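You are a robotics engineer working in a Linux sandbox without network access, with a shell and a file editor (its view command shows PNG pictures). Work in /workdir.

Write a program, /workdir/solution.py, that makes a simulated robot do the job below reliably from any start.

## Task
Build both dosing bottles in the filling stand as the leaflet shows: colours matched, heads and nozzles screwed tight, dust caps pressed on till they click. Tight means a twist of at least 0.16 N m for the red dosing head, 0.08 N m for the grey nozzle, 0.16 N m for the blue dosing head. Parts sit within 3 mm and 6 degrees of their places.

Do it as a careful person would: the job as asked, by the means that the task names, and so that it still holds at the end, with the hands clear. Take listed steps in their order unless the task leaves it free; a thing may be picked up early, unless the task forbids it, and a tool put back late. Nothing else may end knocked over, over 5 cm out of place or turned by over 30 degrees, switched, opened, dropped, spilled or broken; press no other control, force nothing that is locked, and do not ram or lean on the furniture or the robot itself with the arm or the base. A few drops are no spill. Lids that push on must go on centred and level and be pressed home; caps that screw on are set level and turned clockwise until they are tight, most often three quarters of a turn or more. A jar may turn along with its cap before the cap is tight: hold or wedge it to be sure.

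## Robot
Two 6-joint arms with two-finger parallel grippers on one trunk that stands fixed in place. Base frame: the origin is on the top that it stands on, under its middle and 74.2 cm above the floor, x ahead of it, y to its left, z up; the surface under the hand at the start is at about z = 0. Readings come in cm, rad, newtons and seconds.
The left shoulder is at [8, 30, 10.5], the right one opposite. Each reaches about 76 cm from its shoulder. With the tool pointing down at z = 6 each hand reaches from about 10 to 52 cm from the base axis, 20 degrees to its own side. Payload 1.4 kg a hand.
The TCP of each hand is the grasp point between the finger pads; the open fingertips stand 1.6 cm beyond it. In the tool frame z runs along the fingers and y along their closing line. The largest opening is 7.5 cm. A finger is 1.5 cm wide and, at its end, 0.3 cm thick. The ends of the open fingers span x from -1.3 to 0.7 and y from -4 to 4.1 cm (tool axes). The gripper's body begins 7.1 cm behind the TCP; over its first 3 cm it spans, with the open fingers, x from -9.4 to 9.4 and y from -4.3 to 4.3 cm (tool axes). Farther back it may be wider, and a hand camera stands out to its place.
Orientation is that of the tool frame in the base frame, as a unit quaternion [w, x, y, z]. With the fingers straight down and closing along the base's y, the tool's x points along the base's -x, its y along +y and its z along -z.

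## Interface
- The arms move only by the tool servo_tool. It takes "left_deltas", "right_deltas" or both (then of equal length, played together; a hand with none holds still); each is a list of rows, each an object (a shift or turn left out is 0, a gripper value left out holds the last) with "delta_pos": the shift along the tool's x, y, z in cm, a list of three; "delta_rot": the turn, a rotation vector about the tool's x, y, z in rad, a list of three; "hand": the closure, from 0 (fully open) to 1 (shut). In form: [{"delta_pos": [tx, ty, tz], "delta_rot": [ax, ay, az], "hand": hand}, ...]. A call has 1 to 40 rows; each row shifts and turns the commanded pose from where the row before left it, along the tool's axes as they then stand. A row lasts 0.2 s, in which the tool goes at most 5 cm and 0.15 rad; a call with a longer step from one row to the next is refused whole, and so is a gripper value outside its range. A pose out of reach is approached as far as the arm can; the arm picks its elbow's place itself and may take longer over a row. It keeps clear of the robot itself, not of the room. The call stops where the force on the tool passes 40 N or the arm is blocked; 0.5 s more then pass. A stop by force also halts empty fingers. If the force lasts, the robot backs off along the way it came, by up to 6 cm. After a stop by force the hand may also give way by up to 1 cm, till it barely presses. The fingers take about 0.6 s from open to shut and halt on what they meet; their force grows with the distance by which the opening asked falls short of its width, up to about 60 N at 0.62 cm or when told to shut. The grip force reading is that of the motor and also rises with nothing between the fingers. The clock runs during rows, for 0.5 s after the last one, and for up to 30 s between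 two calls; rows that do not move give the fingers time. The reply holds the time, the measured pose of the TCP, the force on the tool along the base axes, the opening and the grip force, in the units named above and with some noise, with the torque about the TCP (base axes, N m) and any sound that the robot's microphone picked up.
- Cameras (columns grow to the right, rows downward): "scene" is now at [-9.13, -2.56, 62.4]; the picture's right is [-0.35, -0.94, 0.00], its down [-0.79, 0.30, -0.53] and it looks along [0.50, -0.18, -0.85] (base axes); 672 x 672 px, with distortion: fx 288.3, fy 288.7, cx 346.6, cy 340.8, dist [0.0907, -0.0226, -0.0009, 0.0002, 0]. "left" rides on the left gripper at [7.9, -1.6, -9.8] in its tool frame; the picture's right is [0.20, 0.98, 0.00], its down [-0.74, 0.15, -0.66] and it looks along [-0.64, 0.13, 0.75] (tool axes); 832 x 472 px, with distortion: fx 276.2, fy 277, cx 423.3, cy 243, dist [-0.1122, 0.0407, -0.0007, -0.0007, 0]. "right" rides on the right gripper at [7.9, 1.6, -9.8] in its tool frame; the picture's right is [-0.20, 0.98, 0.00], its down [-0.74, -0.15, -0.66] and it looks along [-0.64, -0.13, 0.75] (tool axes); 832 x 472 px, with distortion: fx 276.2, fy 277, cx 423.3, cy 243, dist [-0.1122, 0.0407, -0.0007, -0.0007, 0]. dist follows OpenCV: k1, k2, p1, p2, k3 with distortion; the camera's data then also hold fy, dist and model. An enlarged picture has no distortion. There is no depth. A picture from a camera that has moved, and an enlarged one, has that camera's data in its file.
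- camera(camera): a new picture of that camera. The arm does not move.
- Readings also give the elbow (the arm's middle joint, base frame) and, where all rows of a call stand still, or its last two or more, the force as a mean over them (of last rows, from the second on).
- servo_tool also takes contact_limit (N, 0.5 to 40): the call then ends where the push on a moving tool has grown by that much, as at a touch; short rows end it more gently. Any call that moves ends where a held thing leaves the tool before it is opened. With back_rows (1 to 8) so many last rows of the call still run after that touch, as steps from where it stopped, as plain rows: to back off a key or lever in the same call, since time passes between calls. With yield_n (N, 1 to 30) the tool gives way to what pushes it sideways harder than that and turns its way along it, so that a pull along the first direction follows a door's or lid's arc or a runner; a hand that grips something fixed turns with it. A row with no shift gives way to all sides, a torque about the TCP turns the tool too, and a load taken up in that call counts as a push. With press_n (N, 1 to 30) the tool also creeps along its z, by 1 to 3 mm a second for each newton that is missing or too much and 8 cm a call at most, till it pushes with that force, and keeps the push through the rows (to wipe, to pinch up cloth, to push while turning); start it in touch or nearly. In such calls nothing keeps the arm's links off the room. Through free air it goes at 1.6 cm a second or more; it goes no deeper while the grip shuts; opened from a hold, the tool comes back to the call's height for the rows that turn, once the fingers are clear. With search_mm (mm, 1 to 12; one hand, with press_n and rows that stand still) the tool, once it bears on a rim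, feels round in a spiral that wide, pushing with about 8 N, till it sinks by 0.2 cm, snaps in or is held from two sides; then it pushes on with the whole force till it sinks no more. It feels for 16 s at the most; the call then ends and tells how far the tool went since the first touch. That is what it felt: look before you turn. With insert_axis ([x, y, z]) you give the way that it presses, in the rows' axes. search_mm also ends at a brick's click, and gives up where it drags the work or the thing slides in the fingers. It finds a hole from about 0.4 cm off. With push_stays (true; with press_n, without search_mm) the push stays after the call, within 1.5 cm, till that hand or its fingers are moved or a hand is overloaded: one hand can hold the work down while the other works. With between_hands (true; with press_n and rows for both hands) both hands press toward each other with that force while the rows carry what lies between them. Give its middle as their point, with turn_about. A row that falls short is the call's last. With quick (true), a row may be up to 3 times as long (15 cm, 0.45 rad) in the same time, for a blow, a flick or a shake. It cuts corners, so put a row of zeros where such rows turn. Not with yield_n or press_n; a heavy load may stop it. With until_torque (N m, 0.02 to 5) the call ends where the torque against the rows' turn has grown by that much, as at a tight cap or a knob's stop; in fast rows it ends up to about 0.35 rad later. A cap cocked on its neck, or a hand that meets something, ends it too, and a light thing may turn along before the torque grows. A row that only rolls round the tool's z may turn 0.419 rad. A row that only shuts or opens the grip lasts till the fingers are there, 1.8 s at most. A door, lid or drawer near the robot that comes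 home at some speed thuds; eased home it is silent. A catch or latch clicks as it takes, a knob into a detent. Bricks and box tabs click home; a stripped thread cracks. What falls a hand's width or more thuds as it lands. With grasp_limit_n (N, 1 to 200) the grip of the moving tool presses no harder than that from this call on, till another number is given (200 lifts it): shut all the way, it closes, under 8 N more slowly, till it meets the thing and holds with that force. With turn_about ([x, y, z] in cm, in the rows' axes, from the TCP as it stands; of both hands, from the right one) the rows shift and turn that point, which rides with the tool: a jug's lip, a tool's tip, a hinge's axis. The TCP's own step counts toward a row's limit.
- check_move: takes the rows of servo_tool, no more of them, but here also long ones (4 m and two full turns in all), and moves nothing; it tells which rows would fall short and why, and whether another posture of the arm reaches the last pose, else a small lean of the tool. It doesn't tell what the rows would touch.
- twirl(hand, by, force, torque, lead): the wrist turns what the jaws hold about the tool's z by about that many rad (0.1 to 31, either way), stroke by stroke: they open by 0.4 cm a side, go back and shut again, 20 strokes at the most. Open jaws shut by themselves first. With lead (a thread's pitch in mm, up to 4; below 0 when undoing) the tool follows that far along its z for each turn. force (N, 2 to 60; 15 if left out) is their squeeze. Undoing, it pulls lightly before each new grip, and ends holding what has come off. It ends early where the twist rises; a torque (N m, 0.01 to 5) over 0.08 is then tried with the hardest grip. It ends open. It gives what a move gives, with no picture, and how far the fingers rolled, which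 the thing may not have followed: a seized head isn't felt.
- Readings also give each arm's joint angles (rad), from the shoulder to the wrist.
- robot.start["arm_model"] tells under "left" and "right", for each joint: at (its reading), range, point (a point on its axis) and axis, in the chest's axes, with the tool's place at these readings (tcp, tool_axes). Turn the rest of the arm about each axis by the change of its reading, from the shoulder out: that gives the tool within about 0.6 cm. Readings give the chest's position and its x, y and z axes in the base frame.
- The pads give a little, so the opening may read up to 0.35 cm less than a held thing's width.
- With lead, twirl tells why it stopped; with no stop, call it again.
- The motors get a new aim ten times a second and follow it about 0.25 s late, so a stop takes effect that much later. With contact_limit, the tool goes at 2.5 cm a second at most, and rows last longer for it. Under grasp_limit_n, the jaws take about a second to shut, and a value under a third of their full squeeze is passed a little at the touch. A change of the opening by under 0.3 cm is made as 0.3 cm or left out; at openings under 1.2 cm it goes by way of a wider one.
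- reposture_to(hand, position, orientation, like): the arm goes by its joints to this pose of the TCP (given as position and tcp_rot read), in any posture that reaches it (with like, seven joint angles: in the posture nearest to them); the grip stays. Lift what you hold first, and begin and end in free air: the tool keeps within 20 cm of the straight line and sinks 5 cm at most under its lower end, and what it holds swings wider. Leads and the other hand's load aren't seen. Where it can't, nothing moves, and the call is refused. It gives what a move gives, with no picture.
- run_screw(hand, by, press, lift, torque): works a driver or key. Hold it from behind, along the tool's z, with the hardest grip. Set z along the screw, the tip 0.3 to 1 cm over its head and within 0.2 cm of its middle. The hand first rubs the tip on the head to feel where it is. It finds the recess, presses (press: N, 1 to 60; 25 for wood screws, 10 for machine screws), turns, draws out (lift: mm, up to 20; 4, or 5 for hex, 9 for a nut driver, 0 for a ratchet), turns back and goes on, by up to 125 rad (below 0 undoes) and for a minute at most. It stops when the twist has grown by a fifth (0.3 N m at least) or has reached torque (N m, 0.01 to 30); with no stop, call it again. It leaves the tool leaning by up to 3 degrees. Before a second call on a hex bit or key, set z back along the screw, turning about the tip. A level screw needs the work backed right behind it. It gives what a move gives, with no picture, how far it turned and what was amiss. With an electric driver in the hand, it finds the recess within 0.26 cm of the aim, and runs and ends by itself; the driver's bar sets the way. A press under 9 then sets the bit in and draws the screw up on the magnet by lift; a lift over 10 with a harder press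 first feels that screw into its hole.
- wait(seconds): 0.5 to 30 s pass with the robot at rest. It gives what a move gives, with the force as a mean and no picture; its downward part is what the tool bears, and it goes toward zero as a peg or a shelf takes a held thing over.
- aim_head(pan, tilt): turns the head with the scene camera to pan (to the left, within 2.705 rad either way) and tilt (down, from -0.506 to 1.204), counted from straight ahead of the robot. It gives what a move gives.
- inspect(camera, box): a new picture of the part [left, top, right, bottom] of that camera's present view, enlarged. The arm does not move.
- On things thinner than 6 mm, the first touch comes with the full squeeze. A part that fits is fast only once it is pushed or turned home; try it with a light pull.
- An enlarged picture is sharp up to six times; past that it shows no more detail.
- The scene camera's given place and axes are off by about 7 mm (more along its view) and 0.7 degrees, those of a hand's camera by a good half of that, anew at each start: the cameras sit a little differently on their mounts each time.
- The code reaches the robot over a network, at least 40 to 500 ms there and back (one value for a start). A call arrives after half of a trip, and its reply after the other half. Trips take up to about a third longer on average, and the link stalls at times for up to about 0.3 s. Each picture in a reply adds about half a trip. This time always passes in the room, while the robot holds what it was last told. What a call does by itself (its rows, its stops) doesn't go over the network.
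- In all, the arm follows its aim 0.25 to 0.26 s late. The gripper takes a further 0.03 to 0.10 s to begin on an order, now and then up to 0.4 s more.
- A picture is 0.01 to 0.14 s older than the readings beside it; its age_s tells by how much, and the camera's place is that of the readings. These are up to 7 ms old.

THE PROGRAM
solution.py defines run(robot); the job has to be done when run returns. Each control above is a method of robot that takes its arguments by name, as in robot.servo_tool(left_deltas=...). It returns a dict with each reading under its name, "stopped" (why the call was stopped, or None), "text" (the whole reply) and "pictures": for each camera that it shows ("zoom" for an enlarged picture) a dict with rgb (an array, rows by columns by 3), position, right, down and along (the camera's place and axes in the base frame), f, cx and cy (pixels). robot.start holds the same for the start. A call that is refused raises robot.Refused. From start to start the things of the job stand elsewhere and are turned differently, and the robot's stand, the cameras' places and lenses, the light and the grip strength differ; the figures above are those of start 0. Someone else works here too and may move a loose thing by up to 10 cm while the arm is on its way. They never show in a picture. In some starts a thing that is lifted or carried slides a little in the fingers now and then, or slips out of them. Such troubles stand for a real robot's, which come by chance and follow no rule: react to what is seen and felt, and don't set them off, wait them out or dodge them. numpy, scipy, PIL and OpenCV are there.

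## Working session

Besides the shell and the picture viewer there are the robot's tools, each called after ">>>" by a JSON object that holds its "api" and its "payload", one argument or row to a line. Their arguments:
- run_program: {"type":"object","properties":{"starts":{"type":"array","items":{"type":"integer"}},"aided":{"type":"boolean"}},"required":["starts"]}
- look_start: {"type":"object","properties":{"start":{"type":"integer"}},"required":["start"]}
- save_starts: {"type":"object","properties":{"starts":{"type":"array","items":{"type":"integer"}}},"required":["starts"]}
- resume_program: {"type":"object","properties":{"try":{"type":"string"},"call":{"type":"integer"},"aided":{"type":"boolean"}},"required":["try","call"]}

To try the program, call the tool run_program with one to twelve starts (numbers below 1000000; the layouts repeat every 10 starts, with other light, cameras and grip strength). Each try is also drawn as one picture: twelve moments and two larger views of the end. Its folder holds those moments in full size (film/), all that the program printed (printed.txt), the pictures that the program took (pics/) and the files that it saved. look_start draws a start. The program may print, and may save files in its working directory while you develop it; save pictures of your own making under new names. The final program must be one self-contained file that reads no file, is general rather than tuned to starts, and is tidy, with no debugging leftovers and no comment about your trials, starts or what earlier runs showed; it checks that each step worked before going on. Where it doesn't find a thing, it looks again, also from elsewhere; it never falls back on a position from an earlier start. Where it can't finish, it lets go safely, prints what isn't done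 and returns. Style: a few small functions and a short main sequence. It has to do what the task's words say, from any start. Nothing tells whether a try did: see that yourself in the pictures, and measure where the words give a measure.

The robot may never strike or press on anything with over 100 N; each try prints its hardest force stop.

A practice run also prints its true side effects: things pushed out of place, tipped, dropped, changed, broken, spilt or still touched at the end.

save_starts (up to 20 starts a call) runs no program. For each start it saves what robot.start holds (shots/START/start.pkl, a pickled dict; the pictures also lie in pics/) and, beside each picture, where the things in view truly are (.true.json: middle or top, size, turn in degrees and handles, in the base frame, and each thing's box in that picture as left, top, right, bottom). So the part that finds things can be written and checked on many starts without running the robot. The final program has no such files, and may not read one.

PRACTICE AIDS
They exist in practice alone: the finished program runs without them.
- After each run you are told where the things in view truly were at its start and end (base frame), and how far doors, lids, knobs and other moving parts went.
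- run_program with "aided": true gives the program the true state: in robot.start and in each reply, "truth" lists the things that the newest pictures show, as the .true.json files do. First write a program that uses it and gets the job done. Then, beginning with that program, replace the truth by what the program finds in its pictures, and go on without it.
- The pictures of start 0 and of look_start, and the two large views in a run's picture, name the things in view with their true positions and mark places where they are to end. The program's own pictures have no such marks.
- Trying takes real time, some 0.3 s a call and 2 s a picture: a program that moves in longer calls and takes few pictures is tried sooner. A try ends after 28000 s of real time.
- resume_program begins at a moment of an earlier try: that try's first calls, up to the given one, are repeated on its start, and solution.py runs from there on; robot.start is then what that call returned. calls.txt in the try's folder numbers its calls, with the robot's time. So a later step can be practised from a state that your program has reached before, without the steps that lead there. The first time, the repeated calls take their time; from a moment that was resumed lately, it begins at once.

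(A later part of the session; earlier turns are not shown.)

```bash
cd /workdir && wc -l src/* && cat src/p1_geometry.py src/p2_shapes.py
```

```text
   47 src/debug.py
    3 src/mk.sh
   29 src/off.py
  114 src/p1_geometry.py
  155 src/p2_shapes.py
  202 src/p3_vision.py
  234 src/p4_arm.py
   29 src/t1.py
  813 total
"""Builds both dosing bottles in the filling stand.

Things are found by fitting their outlines to the edges in the hand cameras' pictures. The same fits
calibrate the arms, whose readings are some degrees off. Lengths are in cm, angles in rad, forces in N;
a pose is a 4 x 4 matrix.
"""
from collections import namedtuple
from functools import lru_cache
from itertools import product

import cv2
import numpy as np
from numpy.linalg import inv, norm
from scipy.linalg import block_diag
from scipy.spatial.transform import Rotation


class Trouble(Exception):
    """A step did not work out."""


# ---------------------------------------------------------------- geometry

X, Y, Z = np.eye(3)


def shift(offset):
    pose = np.eye(4)
    pose[:3, 3] = offset
    return pose


def turn(vector):
    pose = np.eye(4)
    pose[:3, :3] = cv2.Rodrigues(np.array(vector, float))[0]
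    return pose


def twist(six):
    """The pose made of a shift and a rotation vector."""
    return shift(six[:3]) @ turn(six[3:])


def untwist(pose):
    return np.r_[pose[:3, 3], Rotation.from_matrix(pose[:3, :3]).as_rotvec()]


def apply(pose, points):
    return points @ pose[:3, :3].T + pose[:3, 3]


def unit(vectors):
    return vectors / (norm(vectors, axis=-1, keepdims=True) + 1e-12)


def aligning(a, b):
    """The shortest turn that takes direction a to direction b."""
    return turn(unit(np.cross(a, b)) * np.arctan2(norm(np.cross(a, b)), a @ b))


def line(start, end, step):
    """Poses on the straight way from start to end, about `step` apart."""
    way, swing = end[:3, 3] - start[:3, 3], untwist(inv(start) @ end)[3:]
    count = int(max(norm(way) / step, norm(swing) / 0.1)) + 1
    return [shift(way * k / count) @ start @ turn(swing * k / count) for k in range(1, count + 1)]


def jacobian(pose_of, values):
    """How a pose shifts and turns, along the outer axes, with each of the values that it depends on."""
    here = pose_of(values)
    columns = []
    for step in 1e-5 * np.eye(len(values)):
        there = pose_of(values + step)
        spin = there[:3, :3] @ here[:3, :3].T
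        columns.append(np.r_[there[:3, 3] - here[:3, 3], spin[2, 1], spin[0, 2], spin[1, 0]])
    return np.array(columns).T / 1e-5


# ---------------------------------------------------------------- kinematics of one arm

SHOULDER = np.array([2.0, 0, 10.5])
UPPER_ARM = np.array([0, 0, 26.405])
FOREARM = np.array([24.5, 0, 6.005])
WRIST = 7.41
TCP = np.array([4.39, 0, 16.63])
LOW = np.array([-2.583, -1.536, 0.035, -1.536, -1.536, -2.059])
HIGH = np.array([2.583, 2.059, 3.054, 1.536, 1.536, 2.059])
DOWN = turn(np.pi * Y)


def forward(q):
    """The tool's pose over the arm's foot at joint angles q."""
    pose = turn(q[0] * Z) @ shift(SHOULDER) @ turn(q[1] * Y) @ shift(UPPER_ARM)
    pose = pose @ turn((q[2] - np.pi / 2) * Y) @ shift(FOREARM) @ turn((q[3] - np.pi / 2) * Y)
    return pose @ shift(-WRIST * Z) @ turn(-q[4] * X) @ turn(-q[5] * Z) @ DOWN @ shift(TCP)


def inverse(pose):
    """The joint angles for a pose over the arm's foot; not numbers where it is too far."""
    centre = pose @ shift(-TCP)
    swing = np.arctan2(centre[1, 3], centre[0, 3])
    centre = turn(-swing * Z) @ centre
    pitch, tip = np.arctan2(-centre[0, 2], -centre[2, 2]), -np.arcsin(centre[1, 2])
    reach = centre[:3, 3] + WRIST * np.array([np.sin(pitch), 0, np.cos(pitch)]) - SHOULDER
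    a, b, c = norm(UPPER_ARM), norm(FOREARM), norm(reach)
    if c >= a + b:
        return np.full(6, np.nan)
    shoulder = np.arctan2(reach[0], reach[2]) - np.arccos((a * a + c * c - b * b) / (2 * a * c))
    elbow = np.pi - np.arccos((a * a + b * b - c * c) / (2 * a * b)) + np.arctan2(FOREARM[2], FOREARM[0])
    rest = inv(turn(pitch * Y) @ turn(-tip * X)) @ centre @ DOWN
    roll = -np.arctan2(rest[1, 0], rest[0, 0])
    return np.array([swing, shoulder, elbow, pitch - shoulder - elbow + np.pi, tip, roll])


# ---------------------------------------------------------------- shapes
# A shape gives the edges that it may show to an eye (points and directions), spots of known colour,
# and how deep a point lies inside it.

# Cross-sections: radius, height, 1 at a visible rim, and the colour from there to the next row.
SECTIONS = {
    "bottle": [(0, 0, 0, None), (1.85, 0, 0, None), (1.95, 0.1, 1, None), (1.95, 4.7, 1, "own"),
               (1.95, 6.0, 1, None), (1.95, 6.3, 0, "brown"), (1.71, 6.95, 0, "brown"),
               (1.16, 7.65, 0, "brown"), (1.16, 9.2, 1, None), (0.85, 9.2, 1, None), (0.85, 7, 0, None),
               (0, 7, 0, None)],
    "guide": [(0.26, 0, 0, None), (0.82, 0, 1, "green"), (0.82, 1.0, 0, None), (1.2, 1.0, 1, None),
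              (1.2, 1.3, 1, "green"), (0.68, 1.3, 1, "green"), (0.68, 2.1, 1, None), (0.6, 2.2, 1, "green"),
              (0.4, 2.2, 1, None), (0.26, 2.0, 1, None)],
    "pin": [(0, 0, 0, None), (0.12, 0, 0, None), (0.24, 0.2, 1, None), (0.24, 2.6, 0, None),
            (0.55, 2.6, 1, "steel"), (0.55, 3.45, 1, None), (0.45, 3.6, 1, None), (0.24, 3.6, 1, "steel"),
            (0.24, 5.0, 1, None), (0.12, 5.2, 1, None), (0, 5.2, 0, None)],
    "holder": [(0.32, 0, 0, None), (0.78, 0, 1, None), (0.78, 1.6, 1, None), (0.32, 1.6, 1, None)],
    "head": [(1.3, 0, 0, None), (1.79, 0, 1, "own"), (1.79, 1.75, 1, None), (1.7, 2.05, 1, "white"),
             (1.39, 2.05, 0, None), (1.39, 2.8, 1, None), (1.26, 2.8, 0, "white"), (1.26, 3.9, 1, "white"),
             (0.7, 3.9, 0, "white"), (0.7, 5.4, 1, None), (0.3, 5.4, 1, None), (0.3, 2.2, 0, None),
             (1.3, 1.6, 0, None)],
    "collar": [(1.43, 0, 1, None), (2.0, 0, 1, "black"), (2.0, 0.8, 1, "black"), (1.43, 0.8, 1, "black")],
    "nozzle": [(0.75, 0, 0, None), (1.14, 0, 1, "grey"), (1.14, 1.1, 1, "grey"), (0.4, 2.6, 1, None),
               (0.13, 2.6, 1, None), (0.13, 1.3, 0, None), (0.75, 1.3, 0, None)],
    "cap": [(1.4, 0, 0, None), (1.6, 0, 1, "own"), (1.6, 4.0, 1, None), (1.4, 4.2, 1, "own"),
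            (0, 4.2, 0, None), (0, 4.05, 0, None), (1.4, 3.9, 0, None)],
}


def circle(radius, height, gap):
    angles = np.linspace(0, 2 * np.pi, int(2 * np.pi * radius / gap) + 8, endpoint=False)
    outward = np.c_[np.cos(angles), np.sin(angles), 0 * angles]
    return np.c_[radius * outward + height * Z, np.cross(Z, outward)]


def stroke(start, end, gap):
    start, end = np.array(start, float), np.array(end, float)
    count = max(int(norm(end - start) / gap), 1)
    points = start + (end - start) * (np.arange(count)[:, None] + 0.5) / count
    return np.c_[points, np.tile(unit(end - start), (count, 1))]


class Lathe:
    """Round pieces on one axis, each given by its kind and the height of its foot."""
    CELL = 0.02

    def __init__(self, colour, *pieces):
        self.colour, self.pieces, self.sides = colour, pieces, []
        grid = np.zeros((1000, 150), np.uint8)
        for kind, foot in pieces:
            rows = [(r, z + foot, rim, colour if paint == "own" else paint) for r, z, rim, paint in SECTIONS[kind]]
            self.sides += [row + after[:2] for row, after in zip(rows, rows[1:] + rows[:1])]
            corners = (np.array([row[:2] for row in rows]) + [0, 1]) / self.CELL
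            cv2.fillPoly(grid, [np.round(corners).astype(np.int32)], 1)
        inside, outside = (cv2.distanceTransform(g, cv2.DIST_L2, 3) for g in (grid, 1 - grid))
        self.field = (inside - outside - grid) * self.CELL
        self.radius, self.height = np.max([side[:2] for side in self.sides], axis=0)

    def edges(self, eye, gap=0.1):
        found = [circle(r, z, gap) for r, z, rim, *_ in self.sides if rim]
        for r, z, _, _, r2, z2 in self.sides:
            graze = (r + (r2 - r) / (z2 - z) * (eye[2] - z)) / norm(eye[:2]) if z2 > z and r else 1
            if abs(graze) < 1:
                for angle in np.arctan2(eye[1], eye[0]) + np.arccos(graze) * np.array([1, -1]):
                    outward = np.cos(angle) * X + np.sin(angle) * Y
                    found.append(stroke(r * outward + z * Z, r2 * outward + z2 * Z, gap))
        return np.vstack(found)

    def spots(self):
        return [(point[:3], paint) for r, z, _, paint, r2, z2 in self.sides if paint
                for point in circle((r + r2) / 2, (z + z2) / 2, 9)]

    def depth(self, points):
        row = np.clip((points[..., 2] + 1) / self.CELL + 0.5, 0, 999).astype(int)
        column = np.minimum(np.hypot(points[..., 0], points[..., 1]) / self.CELL + 0.5, 149).astype(int)
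        return self.field[row, column]


lathe = lru_cache(None)(Lathe)


class Stand:
    """The filling stand: a block with two round pockets and a colour mark before each."""
    LENGTH, WIDTH, TOP, FLOOR, BORE = 9.96, 3.57, 2.8, 0.8, 2.06
    POCKETS = {"red": -5.58, "blue": 5.58}
    MARK, MARK_ROWS, MARK_HEIGHTS = 1.8, (-2.45, -3.35), (0.74, 2.21)

    def edges(self, eye, gap=0.1):
        x, y, z, gap = self.LENGTH, self.WIDTH, self.TOP, 2 * gap
        found = [stroke((0.8 - x, s * y, z), (x - 0.8, s * y, z), gap) for s in (1, -1)]
        found += [stroke((s * x, 0.8 - y, z), (s * x, y - 0.8, z), gap) for s in (1, -1)]
        for middle in self.POCKETS.values():
            found += [circle(self.BORE, h, gap) + [middle, 0, 0, 0, 0, 0] for h in (z, self.FLOOR)]
            ends = middle - self.MARK, middle + self.MARK
            for rows in ([(row, z) for row in self.MARK_ROWS], [(-y, h) for h in self.MARK_HEIGHTS]):
                found += [stroke((ends[0], *row), (ends[1], *row), gap) for row in rows]
                found += [stroke((end, *rows[0]), (end, *rows[1]), gap) for end in ends]
        return np.vstack(found)

    def spots(self):
        return [(np.array([middle + x, np.mean(self.MARK_ROWS), self.TOP]), colour)
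                for colour, middle in self.POCKETS.items() for x in (0, -1.2, 1.2)]

    def depth(self, points):
        x, y, z = np.moveaxis(points, -1, 0)
        pocket = np.maximum(np.hypot(abs(x) - self.POCKETS["blue"], y) - self.BORE, self.FLOOR - z)
        return np.minimum.reduce([self.LENGTH - abs(x), self.WIDTH - abs(y), self.TOP - z, pocket])


class Fingers:
    """Both fingers in the tool's frame; y counts from a pad's face outward."""
    OUTER = np.array([(0.5, 0.28, 1.5), (0.49, 0.755, -1.2), (0.55, 2.41, -5.3)])
    BACK = np.array([(0.45, 0, 1.56), (-0.62, 0, 1.55), (-1.89, 0, 0.13), (-2.9, 0, -1.46)])

    def __init__(self, opening):
        self.half = opening / 2

    def edges(self, eye, gap=0.1):
        outer = np.vstack([self.OUTER[:2], self.OUTER[1:].mean(axis=0)])
        ridges = [(ridge + self.half * Y) * [1, side, 1] for ridge in (outer, self.BACK) for side in (1, -1)]
        return np.vstack([stroke(a, b, gap)[1:-1] for ridge in ridges for a, b in zip(ridge, ridge[1:])])

    def depth(self, points):
        x, y, z = np.moveaxis(points, -1, 0)
        y = abs(y) - self.half
        back = np.interp(z, self.BACK[:0:-1, 2], self.BACK[:0:-1, 0]) + np.minimum(z + 1.46, 0)
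        thickness = np.interp(z, self.OUTER[::-1, 2], self.OUTER[::-1, 1])
        taper = np.clip((x - back) / (0.5 - back + 1e-6), 0, 1) ** 0.5
        finger = np.minimum.reduce([y, thickness * taper - y, 0.5 - x, x - back, 1.56 - z])
        return np.maximum(finger, np.minimum(-6 - z, 3 - x))


class Thing:
    """A shape with its pose (in the hand's frame when held) and how far that may be off, along its own axes."""

    def __init__(self, shape, pose, spread=(0,) * 6, held=False, pivot=0):
        self.shape, self.pose, self.spread, self.held, self.pivot = shape, pose, spread, held, pivot

    @property
    def place(self):
        return self.pose[:3, 3]


RAY = np.r_[np.arange(0.04, 1, 0.04), np.arange(1, 16, 0.12)]


def in_sight(shape, points, eye, others=()):
    """Which points the eye sees past their shape and other shapes, given with the pose into their frames."""
    rays = points[:, None] + unit(eye - points)[:, None] * RAY[:, None]
    clear = shape.depth(rays).max(axis=1) < 0.02
    for other, into in others:
        clear[clear] = other.depth(apply(into, rays[clear])).max(axis=1, initial=-1) < -0.07
    return clear
```

```bash
cd /workdir && cat src/p3_vision.py
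```

```text
# ---------------------------------------------------------------- pictures

# Colours as the logarithms of red over green, blue over green, and brightness: their means and spreads.
COLOURS = {
    "red": ((1.2, -0.05, 4.2), (0.45, 0.3, 0.8)), "blue": ((-0.6, 0.75, 4.2), (0.35, 0.35, 0.8)),
    "green": ((-0.7, -0.45, 4.4), (0.25, 0.25, 0.7)), "brown": ((0.45, -0.1, 3.6), (0.35, 0.25, 0.7)),
    "white": ((0, -0.03, 5.2), (0.15, 0.15, 0.5)), "grey": ((0, 0.05, 4.1), (0.15, 0.15, 0.45)),
    "black": ((0, 0, 3.6), (0.15, 0.15, 0.45)), "steel": ((0, -0.05, 4.7), (0.3, 0.3, 0.8)),
}


class Picture:
    """A camera picture with the lookups that finding and fitting need."""

    def __init__(self, data):
        self.focal = np.array([data["f"], data.get("fy", data["f"])])
        self.centre = np.array([data["cx"], data["cy"]])
        self.lens = data.get("dist", np.zeros(5))
        self.image = cv2.GaussianBlur(data["rgb"].astype(np.float32), (0, 0), 0.8)
        self.size = np.array(self.image.shape[1::-1])
        red, green, blue = np.moveaxis(np.log(self.image + 10), -1, 0)
        self.tones = np.dstack([red - green, blue - green, (red + green + blue) / 3])
        soft = cv2.GaussianBlur(np.log(self.image + 25), (0, 0), 1.0)
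        gx, gy = cv2.Sobel(soft, -1, 1, 0) / 8, cv2.Sobel(soft, -1, 0, 1) / 8
        xx, xy, yy = (gx * gx).sum(2), (gx * gy).sum(2), (gy * gy).sum(2)
        strength = np.sqrt(xx + yy) + 1e-6
        self.grain = np.dstack([xx - yy, 2 * xy]) / (strength * (strength + 0.025))[..., None]

    def project(self, points):
        flat = np.clip(points[..., :2] / np.maximum(points[..., 2:], 0.1), -3, 3)
        k1, k2, p1, p2, k3 = self.lens
        square = (flat ** 2).sum(-1, keepdims=True)
        skew = np.array([p2, p1])
        scale = 1 + square * (k1 + square * (k2 + square * k3)) + 2 * (flat @ skew)[..., None]
        return self.centre + self.focal * (flat * scale + square * skew)

    def outline(self, points, directions):
        """Pixels of edge points, and the directions across the edge there."""
        pixels = self.project(points)
        along = unit(self.project(points + 0.01 * directions) - pixels)
        return pixels, along[..., ::-1] * [-1, 1]

    def shows(self, pixels):
        return ((pixels > 4) & (pixels < self.size - 5)).all(-1)

    def lookup(self, layer, pixels):
        spot = np.clip(pixels + 0.5, 0, self.size - 1).astype(int)
        return layer[spot[..., 1], spot[..., 0]]

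    def edge_score(self, pixels, across):
        """From -1 to 1: how well the picture's edges at these pixels run the expected way."""
        wanted = np.stack([across[..., 0] ** 2 - across[..., 1] ** 2, 2 * across.prod(-1)], -1)
        return (self.lookup(self.grain, pixels) * wanted).sum(-1) * self.shows(pixels)

    def colour_score(self, pixels, colours):
        mean, spread = np.moveaxis([COLOURS[colour] for colour in colours], 1, 0)
        return np.exp(-0.5 * (((self.lookup(self.tones, pixels) - mean) / spread) ** 2).sum(-1)) * self.shows(pixels)

    def nearest_edges(self, pixels, across, window):
        """How far across each pixel the likeliest edge lies, and how clear it is."""
        steps = np.arange(-window - 2, window + 3)
        cuts = 0
        for aside in (-2, 0, 2):
            at = (pixels + aside * across[:, ::-1] * [1, -1])[:, None] + steps[:, None] * across[:, None]
            cuts = cuts + cv2.remap(self.image, at.astype(np.float32), None, cv2.INTER_LINEAR) / 3
        slope = norm(cuts[:, 2:] - cuts[:, :-2], axis=2) / 2
        inner, rows = slope[:, 1:-1], np.arange(len(pixels))
        contrast = inner / (cuts[:, 2:-2].mean(2) + 25) * ((inner >= slope[:, :-2]) & (inner >= slope[:, 2:]))
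        best = (contrast / (contrast + 0.04) * np.exp(-1.4 * (steps[2:-2] / window) ** 2)).argmax(1)
        before, peak, after = (slope[rows, best + k] for k in range(3))
        offset = best - window + np.clip(0.5 * (before - after) / (before - 2 * peak + after - 1e-9), -0.5, 0.5)
        return offset, np.clip((contrast[rows, best] - 0.008) / (contrast[rows, best] + 0.02), 0, 1)


def pattern_scores(picture, camera, shape, lie, cells, steepness):
    """How well a shape, turned by `lie` relative to the line of sight, would match at each of the cells."""
    eye = lie[:3, :3].T @ (30 * (np.cos(steepness) * X + np.sin(steepness) * Z))
    edges = shape.edges(eye, 0.25)
    edges = edges[in_sight(shape, edges[:, :3], eye)]
    edges = edges[np.linspace(0, len(edges) - 1, 60).astype(int)]
    spots, colours = map(np.array, zip(*shape.spots()))
    seen = in_sight(shape, spots, eye)
    toward = unit((camera[:3, 3] - cells) * [1, 1, 0])
    axes = camera[:3, :3].T @ np.stack([toward, np.cross(Z, toward), 0 * toward + Z], -1) @ lie[:3, :3]
    origins = (apply(inv(camera), cells + lie[2, 3] * Z))[:, None]
    scores = picture.colour_score(picture.project(origins + spots[seen] @ axes.mT), colours[seen]).mean(1)
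    likely = scores > 0.25
    outline = picture.outline(origins[likely] + edges[:, :3] @ axes[likely].mT, edges[:, 3:] @ axes[likely].mT)
    scores[likely] = np.sqrt(scores[likely]) * picture.edge_score(*outline).mean(1)
    return scores * likely


def search(picture, camera, shape, centre, reach, lies=(np.eye(4),), step=0.2):
    """The likeliest poses of a shape that rests within reach of a centre, with their scores, best first."""
    offsets = np.mgrid[-reach:reach:step, -reach:reach:step, 0:1].reshape(3, -1).T
    cells = centre + offsets[norm(offsets, axis=1) < reach]
    sight = unit(camera[:3, 3] - cells)
    usable = picture.shows(picture.project(apply(inv(camera), cells))) & (sight[:, 2] > 0.5)
    cells, sight = cells[usable], sight[usable]
    bands = np.minimum(np.round(np.arcsin(sight[:, 2]) / 0.35) * 0.35, 1.4)
    scores = np.zeros((len(lies), len(cells)))
    for (k, lie), band in product(enumerate(lies), np.unique(bands)):
        scores[k, bands == band] = pattern_scores(picture, camera, shape, lie, cells[bands == band], band)
    found = []
    while len(found) < 3 and scores.max(initial=0) > 0.1:
        k, at = np.unravel_index(scores.argmax(), scores.shape)
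        facing = turn(np.arctan2(sight[at, 1], sight[at, 0]) * Z)
        found.append((scores[k, at], shift(cells[at]) @ facing @ lies[k]))
        scores[:, norm(cells - cells[at], axis=1) < 3] = 0
    return found


class Fit:
    """Finds the arm's errors and the things' poses that best explain pictures from one standpoint."""

    def __init__(self, arm, things, wide, *zooms):
        self.arm, self.things = arm, things
        self.start = np.r_[arm.error, np.zeros(6 * len(things))]
        self.doubt = block_diag(arm.doubt, *[np.diag(np.square(t.spread) + 1e-8) for t in things])
        self.state, self.left = self.start, self.doubt
        self.slopes = [jacobian(lambda state: self.in_camera(k, state), self.state) for k in range(len(things))]
        self.trace()
        for k in range(len(things)):
            self.slide(wide, k)
        self.trace()
        for window in (5, 4, 3, 2):
            self.refine([(wide, window)])
        for window in (7, 5, 4, 3, 3) if zooms else ():
            self.refine([(wide, 2)] + [(zoom, window) for zoom in zooms])

    def pose(self, k, state):
        thing, change = self.things[k], state[len(self.arm.error):][6 * k:6 * k + 6]
        return thing.pose @ shift(thing.pivot * Z) @ twist(change) @ shift(-thing.pivot * Z)

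    def in_camera(self, k, state):
        if self.things[k].held:
            return inv(self.arm.mount @ twist(state[MOUNT])) @ shift(state[FINGERS]) @ self.pose(k, state)
        return inv(self.arm.camera(state)) @ self.pose(k, state)

    def trace(self):
        """Works out which edges of each thing the camera can see."""
        poses = [self.in_camera(k, self.state) for k in range(len(self.things))]
        self.edges = []
        for thing, pose in zip(self.things, poses):
            others = [(t.shape, inv(p) @ pose) for t, p in zip(self.things, poses) if t is not thing]
            edges = thing.shape.edges(inv(pose)[:3, 3])
            self.edges.append(edges[in_sight(thing.shape, edges[:, :3], inv(pose)[:3, 3], others)])

    def outline(self, picture, k):
        """A thing's edge pixels, the directions across them, their motion with the state, and their scale."""
        pose = self.in_camera(k, self.state)
        points = apply(pose, self.edges[k][:, :3])
        pixels, across = picture.outline(points, self.edges[k][:, 3:] @ pose[:3, :3].T)
        shown = picture.shows(pixels)
        points, pixels = points[shown], pixels[shown]
        per_cm = np.stack([picture.project(points + 1e-3 * axis) - pixels for axis in (X, Y, Z)], -1) / 1e-3
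        motion = np.concatenate([per_cm, np.cross((points - pose[:3, 3])[:, None], per_cm)], -1) @ self.slopes[k]
        return pixels, across[shown], motion, picture.focal[0] / norm(pose[:3, 3])

    def slide(self, picture, k):
        """Slides a thing's outline over the picture, as far as its pose is in doubt, to where it fits best."""
        pixels, across, motion, _ = self.outline(picture, k)
        if len(pixels) < 20:
            return
        motion, every = motion.mean(0), len(pixels) // 120 + 1
        spread = motion @ self.left @ motion.T + 2 * np.eye(2)
        reach = np.minimum(3.5 * np.sqrt(np.diag(spread)), 90).astype(int)
        moves = np.mgrid[-reach[0]:reach[0] + 1, -reach[1]:reach[1] + 1].reshape(2, -1).T
        scores = picture.edge_score(pixels[::every] + moves[:, None], across[::every]).mean(1)
        move = moves[np.argmax(scores - 0.008 * (moves @ inv(spread) * moves).sum(1))]
        gain = self.left @ motion.T @ inv(spread)
        self.state, self.left = self.state + gain @ move, self.left - gain @ motion @ self.left

    def refine(self, views):
        """Pulls all outlines onto the nearest edges, and notes which share of each outline lies on one."""
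        rows, self.matches = [], np.zeros(len(self.things))
        for (picture, window), k in product(views, range(len(self.things))):
            pixels, across, motion, scale = self.outline(picture, k)
            if len(pixels) >= 20:
                offsets, clarity = picture.nearest_edges(pixels, across, window)
                noise = np.hypot(0.4, 0.012 * scale)
                self.matches[k] = np.mean((abs(offsets) < 1.5 * noise) * np.minimum(3 * clarity, 1))
                weights = clarity ** 2 / noise ** 2 * min(1, 60 / len(pixels))
                rows.append(np.c_[offsets, weights, 0 * offsets + window / 4, (across[..., None] * motion).sum(1)])
        if not rows:
            return
        rows, prior, step = np.vstack(rows), inv(self.doubt), 0 * self.state
        (offsets, weights, tolerance), slopes = rows.T[:3], rows[:, 3:]
        for _ in range(4):
            weighted = slopes.T * weights / (1 + ((offsets - slopes @ step) / tolerance) ** 2)
            self.left = inv(prior + weighted @ slopes)
            step = self.left @ (weighted @ offsets + prior @ (self.start - self.state))
        self.state = self.state + step

    def accept(self):
        """Takes the result over into the arm's calibration and the things."""
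        count = len(self.arm.error)
        self.arm.error, self.arm.doubt = self.state[:count], self.left[:count, :count]
        for thing, pose in [(thing, self.pose(k, self.state)) for k, thing in enumerate(self.things)]:
            thing.pose = pose
```

```bash
cd /workdir && cat src/p4_arm.py
```

```text
# ---------------------------------------------------------------- the arms

# What makes an arm's true pose differ from its readings: joint offsets and play, the place of its foot,
# of its camera and of its fingers, and a small rest that changes from one standpoint to the next.
OFFSETS, PLAY, FOOT, MOUNT, FINGERS, REST = (slice(a, a + n) for a, n in
                                             ((0, 6), (6, 6), (12, 6), (18, 6), (24, 3), (27, 6)))
ERROR_SPREAD = np.repeat([0.03, 0.002, 2.0, 0.5, 0.012, 0.04, 0.35, 0.008, 0.15, 0.03, 0.0012],
                         [6, 6, 2, 1, 2, 1, 3, 3, 3, 3, 3])
STIFFNESS = np.array([80, 80, 80, 10, 10, 10])  # N m per rad
FRICTION = np.array([0.009, 0.013, 0.019, 0.016, 0.013, 0.012])  # how far a joint trails its command
OPEN = 7.5
FINGER_POINTS = np.array([(0.5, 0.3, 1.6), (-0.6, 0, 1.6), (-1.9, 0, 0.1), (-2.9, 0, -1.5), (-4.5, 0, -3.4),
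                          (-6, 0, -5.3), (0.5, 0.8, -1.2), (0.5, 1.6, -3.3), (0.5, 2.4, -5.3)])
BODY_POINTS = np.array(list(product(np.linspace(-9.4, 10.6, 11), np.linspace(-4.3, 4.3, 5), [-7.1])))


def pointing(lean):
    """The hand pointing down, leaning forward about its closing line."""
    return turn((np.pi - lean) * Y)


class Arm:
    """One arm with its camera. Its poses are true ones, as far as the calibration has got."""

    def __init__(self, robot, side):
        self.robot, self.side = robot, side
        self.foot = shift(np.multiply(robot.start["arm_model"][side]["point"][0], [1, 1, 0]))
        self.error, self.doubt = np.zeros(len(ERROR_SPREAD)), np.diag(ERROR_SPREAD ** 2)
        self.bias, self.friction, self.slack = np.zeros(6), FRICTION.copy(), np.zeros(6)
        self.q, self.held, self.heard, self.in_step = None, None, "", False
        self.read(robot.start)
        self.command = self.q
        view = robot.start["pictures"][side]
        camera = shift(view["position"])
        camera[:3, :3] = Rotation.from_matrix(np.c_[view["right"], view["down"], view["along"]]).as_matrix()
        self.mount = inv(self.foot @ forward(self.q)) @ camera

    def read(self, reply):
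        position, quaternion, self.force, self.moment, self.opening = (
            reply[f"{self.side}_{name}"] for name in ("position", "tcp_rot", "force", "moment", "opening"))
        pose = shift(position)
        pose[:3, :3] = Rotation.from_quat(np.roll(quaternion, -1)).as_matrix()
        q = inverse(inv(self.foot) @ pose)
        if self.q is not None:
            self.slack = np.clip(self.slack - (q - self.q) / 0.003, -1, 1)
        self.q = q
        self.heard += str(reply.get("heard", ""))

    # --- true poses

    def flange(self, error, q):
        q = q + error[OFFSETS] + error[PLAY] * self.slack
        return self.foot @ twist(error[FOOT]) @ forward(q) @ twist(error[REST])

    def camera(self, error=None):
        error = self.error if error is None else error
        return self.flange(error, self.q) @ twist(error[MOUNT]) @ self.mount

    def hand(self, q=None):
        return self.flange(self.error, self.q if q is None else q) @ shift(self.error[FINGERS])

    @property
    def base(self):
        return self.foot @ twist(self.error[FOOT])

    def polar(self, point):
        x, y, _ = point - self.base[:3, 3]
        return np.hypot(x, y), np.arctan2(y, x)

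    def facing(self, point, roll=0):
        """An upright frame at a point, with x away from the arm's foot but for the roll."""
        return shift(point) @ turn((self.polar(point)[1] + roll) * Z)

    def solve(self, pose):
        """Joint angles for a hand's pose, and how far the hand has to tip outward to get there."""
        pivot = (pose @ self.held.pose if self.held else pose)[:3, 3]
        frame, tail = self.facing(pivot), inv(twist(self.error[REST]) @ shift(self.error[FINGERS]))
        for tip in np.arange(0, 1, 0.015):
            q = inverse(inv(self.base) @ frame @ turn(-tip * Y) @ inv(frame) @ pose @ tail) - self.error[OFFSETS]
            if q[3] < HIGH[3] - 0.035 and q[2] > 0.5:
                if np.all((q > LOW) & (q < HIGH)):
                    return q, tip
                break
        raise Trouble(f"the {self.side} arm does not reach {pose[:3, 3].round()}")

    # --- motion

    def rows(self, commands, longest=4.5, widest=0.13):
        """The tool's rows that lead through these joint commands."""
        rows, last = [], self.command
        for command in commands:
            step = untwist(inv(forward(last)) @ forward(command))
            count = int(max(norm(step[:3]) / longest, norm(step[3:]) / widest)) + 1
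            poses = [forward(q) for q in np.linspace(last, command, count + 1)]
            steps = [untwist(inv(a) @ b).tolist() for a, b in zip(poses, poses[1:])]
            rows += [{"delta_pos": step[:3], "delta_rot": step[3:]} for step in steps]
            last = command
        return rows

    def send(self, commands, opening=None, **limits):
        commands = np.clip(commands, LOW + 0.002, HIGH - 0.002)
        rows = self.rows(commands)
        if opening is not None:
            rows = [dict(row, hand=1 - min(opening / OPEN, 1)) for row in rows]
        self.command = commands[-1]
        for first in range(0, len(rows), 40):
            reply = self.robot.servo_tool(**{f"{self.side}_deltas": rows[first:first + 40]}, **limits)
            self.read(reply)
            if reply["stopped"] or any("out of reach" in key for key in reply):
                self.command, self.in_step = self.q, False
                raise Trouble(f"the {self.side} arm stopped short ({reply['stopped'] or 'out of reach'})")

    def get_in_step(self):
        """Gives the arm an absolute aim, since a stop leaves its commanded pose unknown."""
        if not self.in_step:
            pose = self.foot @ forward(self.q)
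            quaternion = np.roll(Rotation.from_matrix(pose[:3, :3]).as_quat(), 1)
            self.command, self.in_step = self.q, True
            self.read(self.robot.reposture_to(hand=self.side, position=pose[:3, 3].tolist(),
                                              orientation=quaternion.tolist()))

    def allows(self, poses):
        """Whether the arm gets through these poses without meeting the robot."""
        rows = self.rows([self.solve(pose)[0] for pose in poses], 30, 1)
        return not any("fall short" in key for key in self.robot.check_move(**{f"{self.side}_deltas": rows}))

    def pressing(self, q, force):
        """The change of command with which the soft joints push straight down."""
        return -force * jacobian(forward, q)[2] / 100 / STIFFNESS

    def glide(self, poses, opening=None, press=0, learn=False):
        """Follows poses, leading each joint by its friction; in free air it can learn that friction anew."""
        commands, last, way = [], self.q, np.zeros(6)
        for q in [self.solve(pose)[0] for pose in poses]:
            moves = abs(q - last) > 0.003
            way, last = np.where(moves, np.sign(q - last), way), np.where(moves, q, last)
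            commands.append(q + self.bias + (self.friction + self.error[PLAY]) * way + self.pressing(q, press))
        start = self.q
        self.send(commands + commands[-1:] * 2, opening)
        if learn and self.in_step and abs(self.force[2]) < 3:
            miss = np.clip(self.command - self.q - self.bias - self.friction * way, -0.01, 0.01)
            miss *= (self.q - start) * way > 0.02
            self.bias, self.friction = self.bias + 0.15 * miss, self.friction + 0.15 * miss * way

    def move(self, goal, step=1.0, **options):
        self.glide(line(self.hand(), goal, step), **options)

    def relax(self, opening=None, rows=1, **limits):
        """Sets each command amid its joint's friction, so that the hand pushes on nothing."""
        self.send([self.q + self.bias] * rows, opening, **limits)

    def grip(self, force):
        self.relax(0, 7, grasp_limit_n=force)

    def settle(self, goal, point=np.zeros(3), within=0.03):
        """Inches a point of the hand to a goal, with the two wrist joints and for the height the shoulder."""
        boost = np.zeros(6)
        for _ in range(12):
            miss, start = goal - apply(self.hand(), point), self.q
            joints = [3, 4] if abs(miss[2]) < 0.09 else [3, 4, 1]
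            if norm(miss[:2]) < within and len(joints) == 2:
                break
            slopes = jacobian(lambda q: self.hand(q) @ shift(point), start)[:len(joints), joints]
            step = np.zeros(6)
            step[joints] = np.linalg.solve(slopes, miss[:len(joints)])
            step[joints] *= abs(step[joints]) * norm(slopes, axis=0) > 0.6 * within
            self.send([start + self.bias + step + np.sign(step) * (self.friction + boost)])
            boost = np.where((step != 0) & (abs(self.q - start) < 0.0012), boost + 0.0015, 0)
        self.relax()

    def dip_way(self, point):
        """Where a point of the hand goes for each cm that the shoulder alone lowers it, and the shoulder's turn."""
        slope = jacobian(lambda q: self.hand(q) @ shift(point), self.q)[:3, 1]
        return slope / -slope[2], 1 / -slope[2]

    def dip(self, point, depth):
        """Lowers a point of the hand with the shoulder alone, so that no other joint's friction sets it off."""
        turns = np.linspace(0, depth * self.dip_way(point)[1], 4)[1:] + self.friction[1]
        self.send([self.q + self.bias + angle * np.eye(6)[1] for angle in turns])

    # --- ways through the room; an obstacle is an upright cylinder: place, radius and top

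    def lack(self, pose, obstacles, margin, opening=OPEN):
        """How much higher the hand, with what it holds, must be to clear the obstacles."""
        half = (self.opening if self.held else opening) / 2
        points = [BODY_POINTS] + [(FINGER_POINTS + half * Y) * [1, side, 1] for side in (1, -1)]
        if self.held:
            points.append(apply(self.held.pose, circle(self.held.shape.radius, 0, 2)[:, :3]))
        points = apply(pose, np.vstack(points))
        return max([top + margin - points[norm((points - place)[:, :2], axis=1) < radius + margin, 2].min(initial=99)
                    for place, radius, top in obstacles], default=-99)

    def route(self, goal, obstacles):
        """Poses from here to a goal: up, out from the shoulder, round over all obstacles, in and down."""
        ends = self.hand(), goal
        raised = [shift(max(11 - end[2, 3], 0) * Z) @ end for end in ends]
        outer = [shift(max(16 - self.polar(end[:3, 3])[0], 0) * self.facing(end[:3, 3])[:3, 0]) @ end
                 for end in raised]
        first, last = (self.solve(end)[0] for end in outer)
        count = int(max(abs(last - first) * [14, 14, 10, 8, 8, 8])) + 2
        poses = raised[:1] + line(raised[0], outer[0], 2) + [self.hand(q) for q in np.linspace(first, last, count)]
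        poses += line(outer[1], raised[1], 2)
        places = np.array([pose[:3, 3] for pose in poses])
        heights = places[:, 2] + [max(self.lack(pose, obstacles, 1.3), 0) for pose in poses]
        apart = norm(places[:, None, :2] - places[:, :2], axis=2)
        heights = (heights - np.maximum(apart - 2, 0)).max(axis=1)
        poses = [shift((height - pose[2, 3]) * Z) @ pose for pose, height in zip(poses, heights)]
        return line(ends[0], poses[0], 1.5) + poses + line(poses[-1], goal, 1.0)

    def travel(self, goal, obstacles, opening=None):
        self.get_in_step()
        self.glide(self.route(goal, obstacles), opening)

    # --- camera

    def picture(self):
        return Picture(self.robot.camera(camera=self.side)["pictures"][self.side])

    def zoom(self, wide, points):
        """An enlarged picture of the region round these points."""
        pixels = wide.project(apply(inv(self.camera()), points))
        half = np.maximum(np.ptp(pixels, axis=0) / 2 + 14, wide.size / 9)
        half = np.minimum((half / wide.size).max(), 0.35) * wide.size
        middle = np.clip((pixels.min(0) + pixels.max(0)) / 2, half, wide.size - half)
        box = np.r_[middle - half, middle + half].astype(int).tolist()
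        return Picture(self.robot.inspect(camera=self.side, box=box)["pictures"]["zoom"])

    def fit(self, things, *pictures):
        """Fits things, and the fingers beside them, to pictures from the present standpoint."""
        self.doubt[REST], self.doubt[:, REST], self.error[REST] = 0, 0, 0
        self.doubt[REST, REST] = np.diag(ERROR_SPREAD[REST] ** 2)
        return Fit(self, things + [Thing(Fingers(self.opening), np.eye(4), held=True)], *pictures)
```

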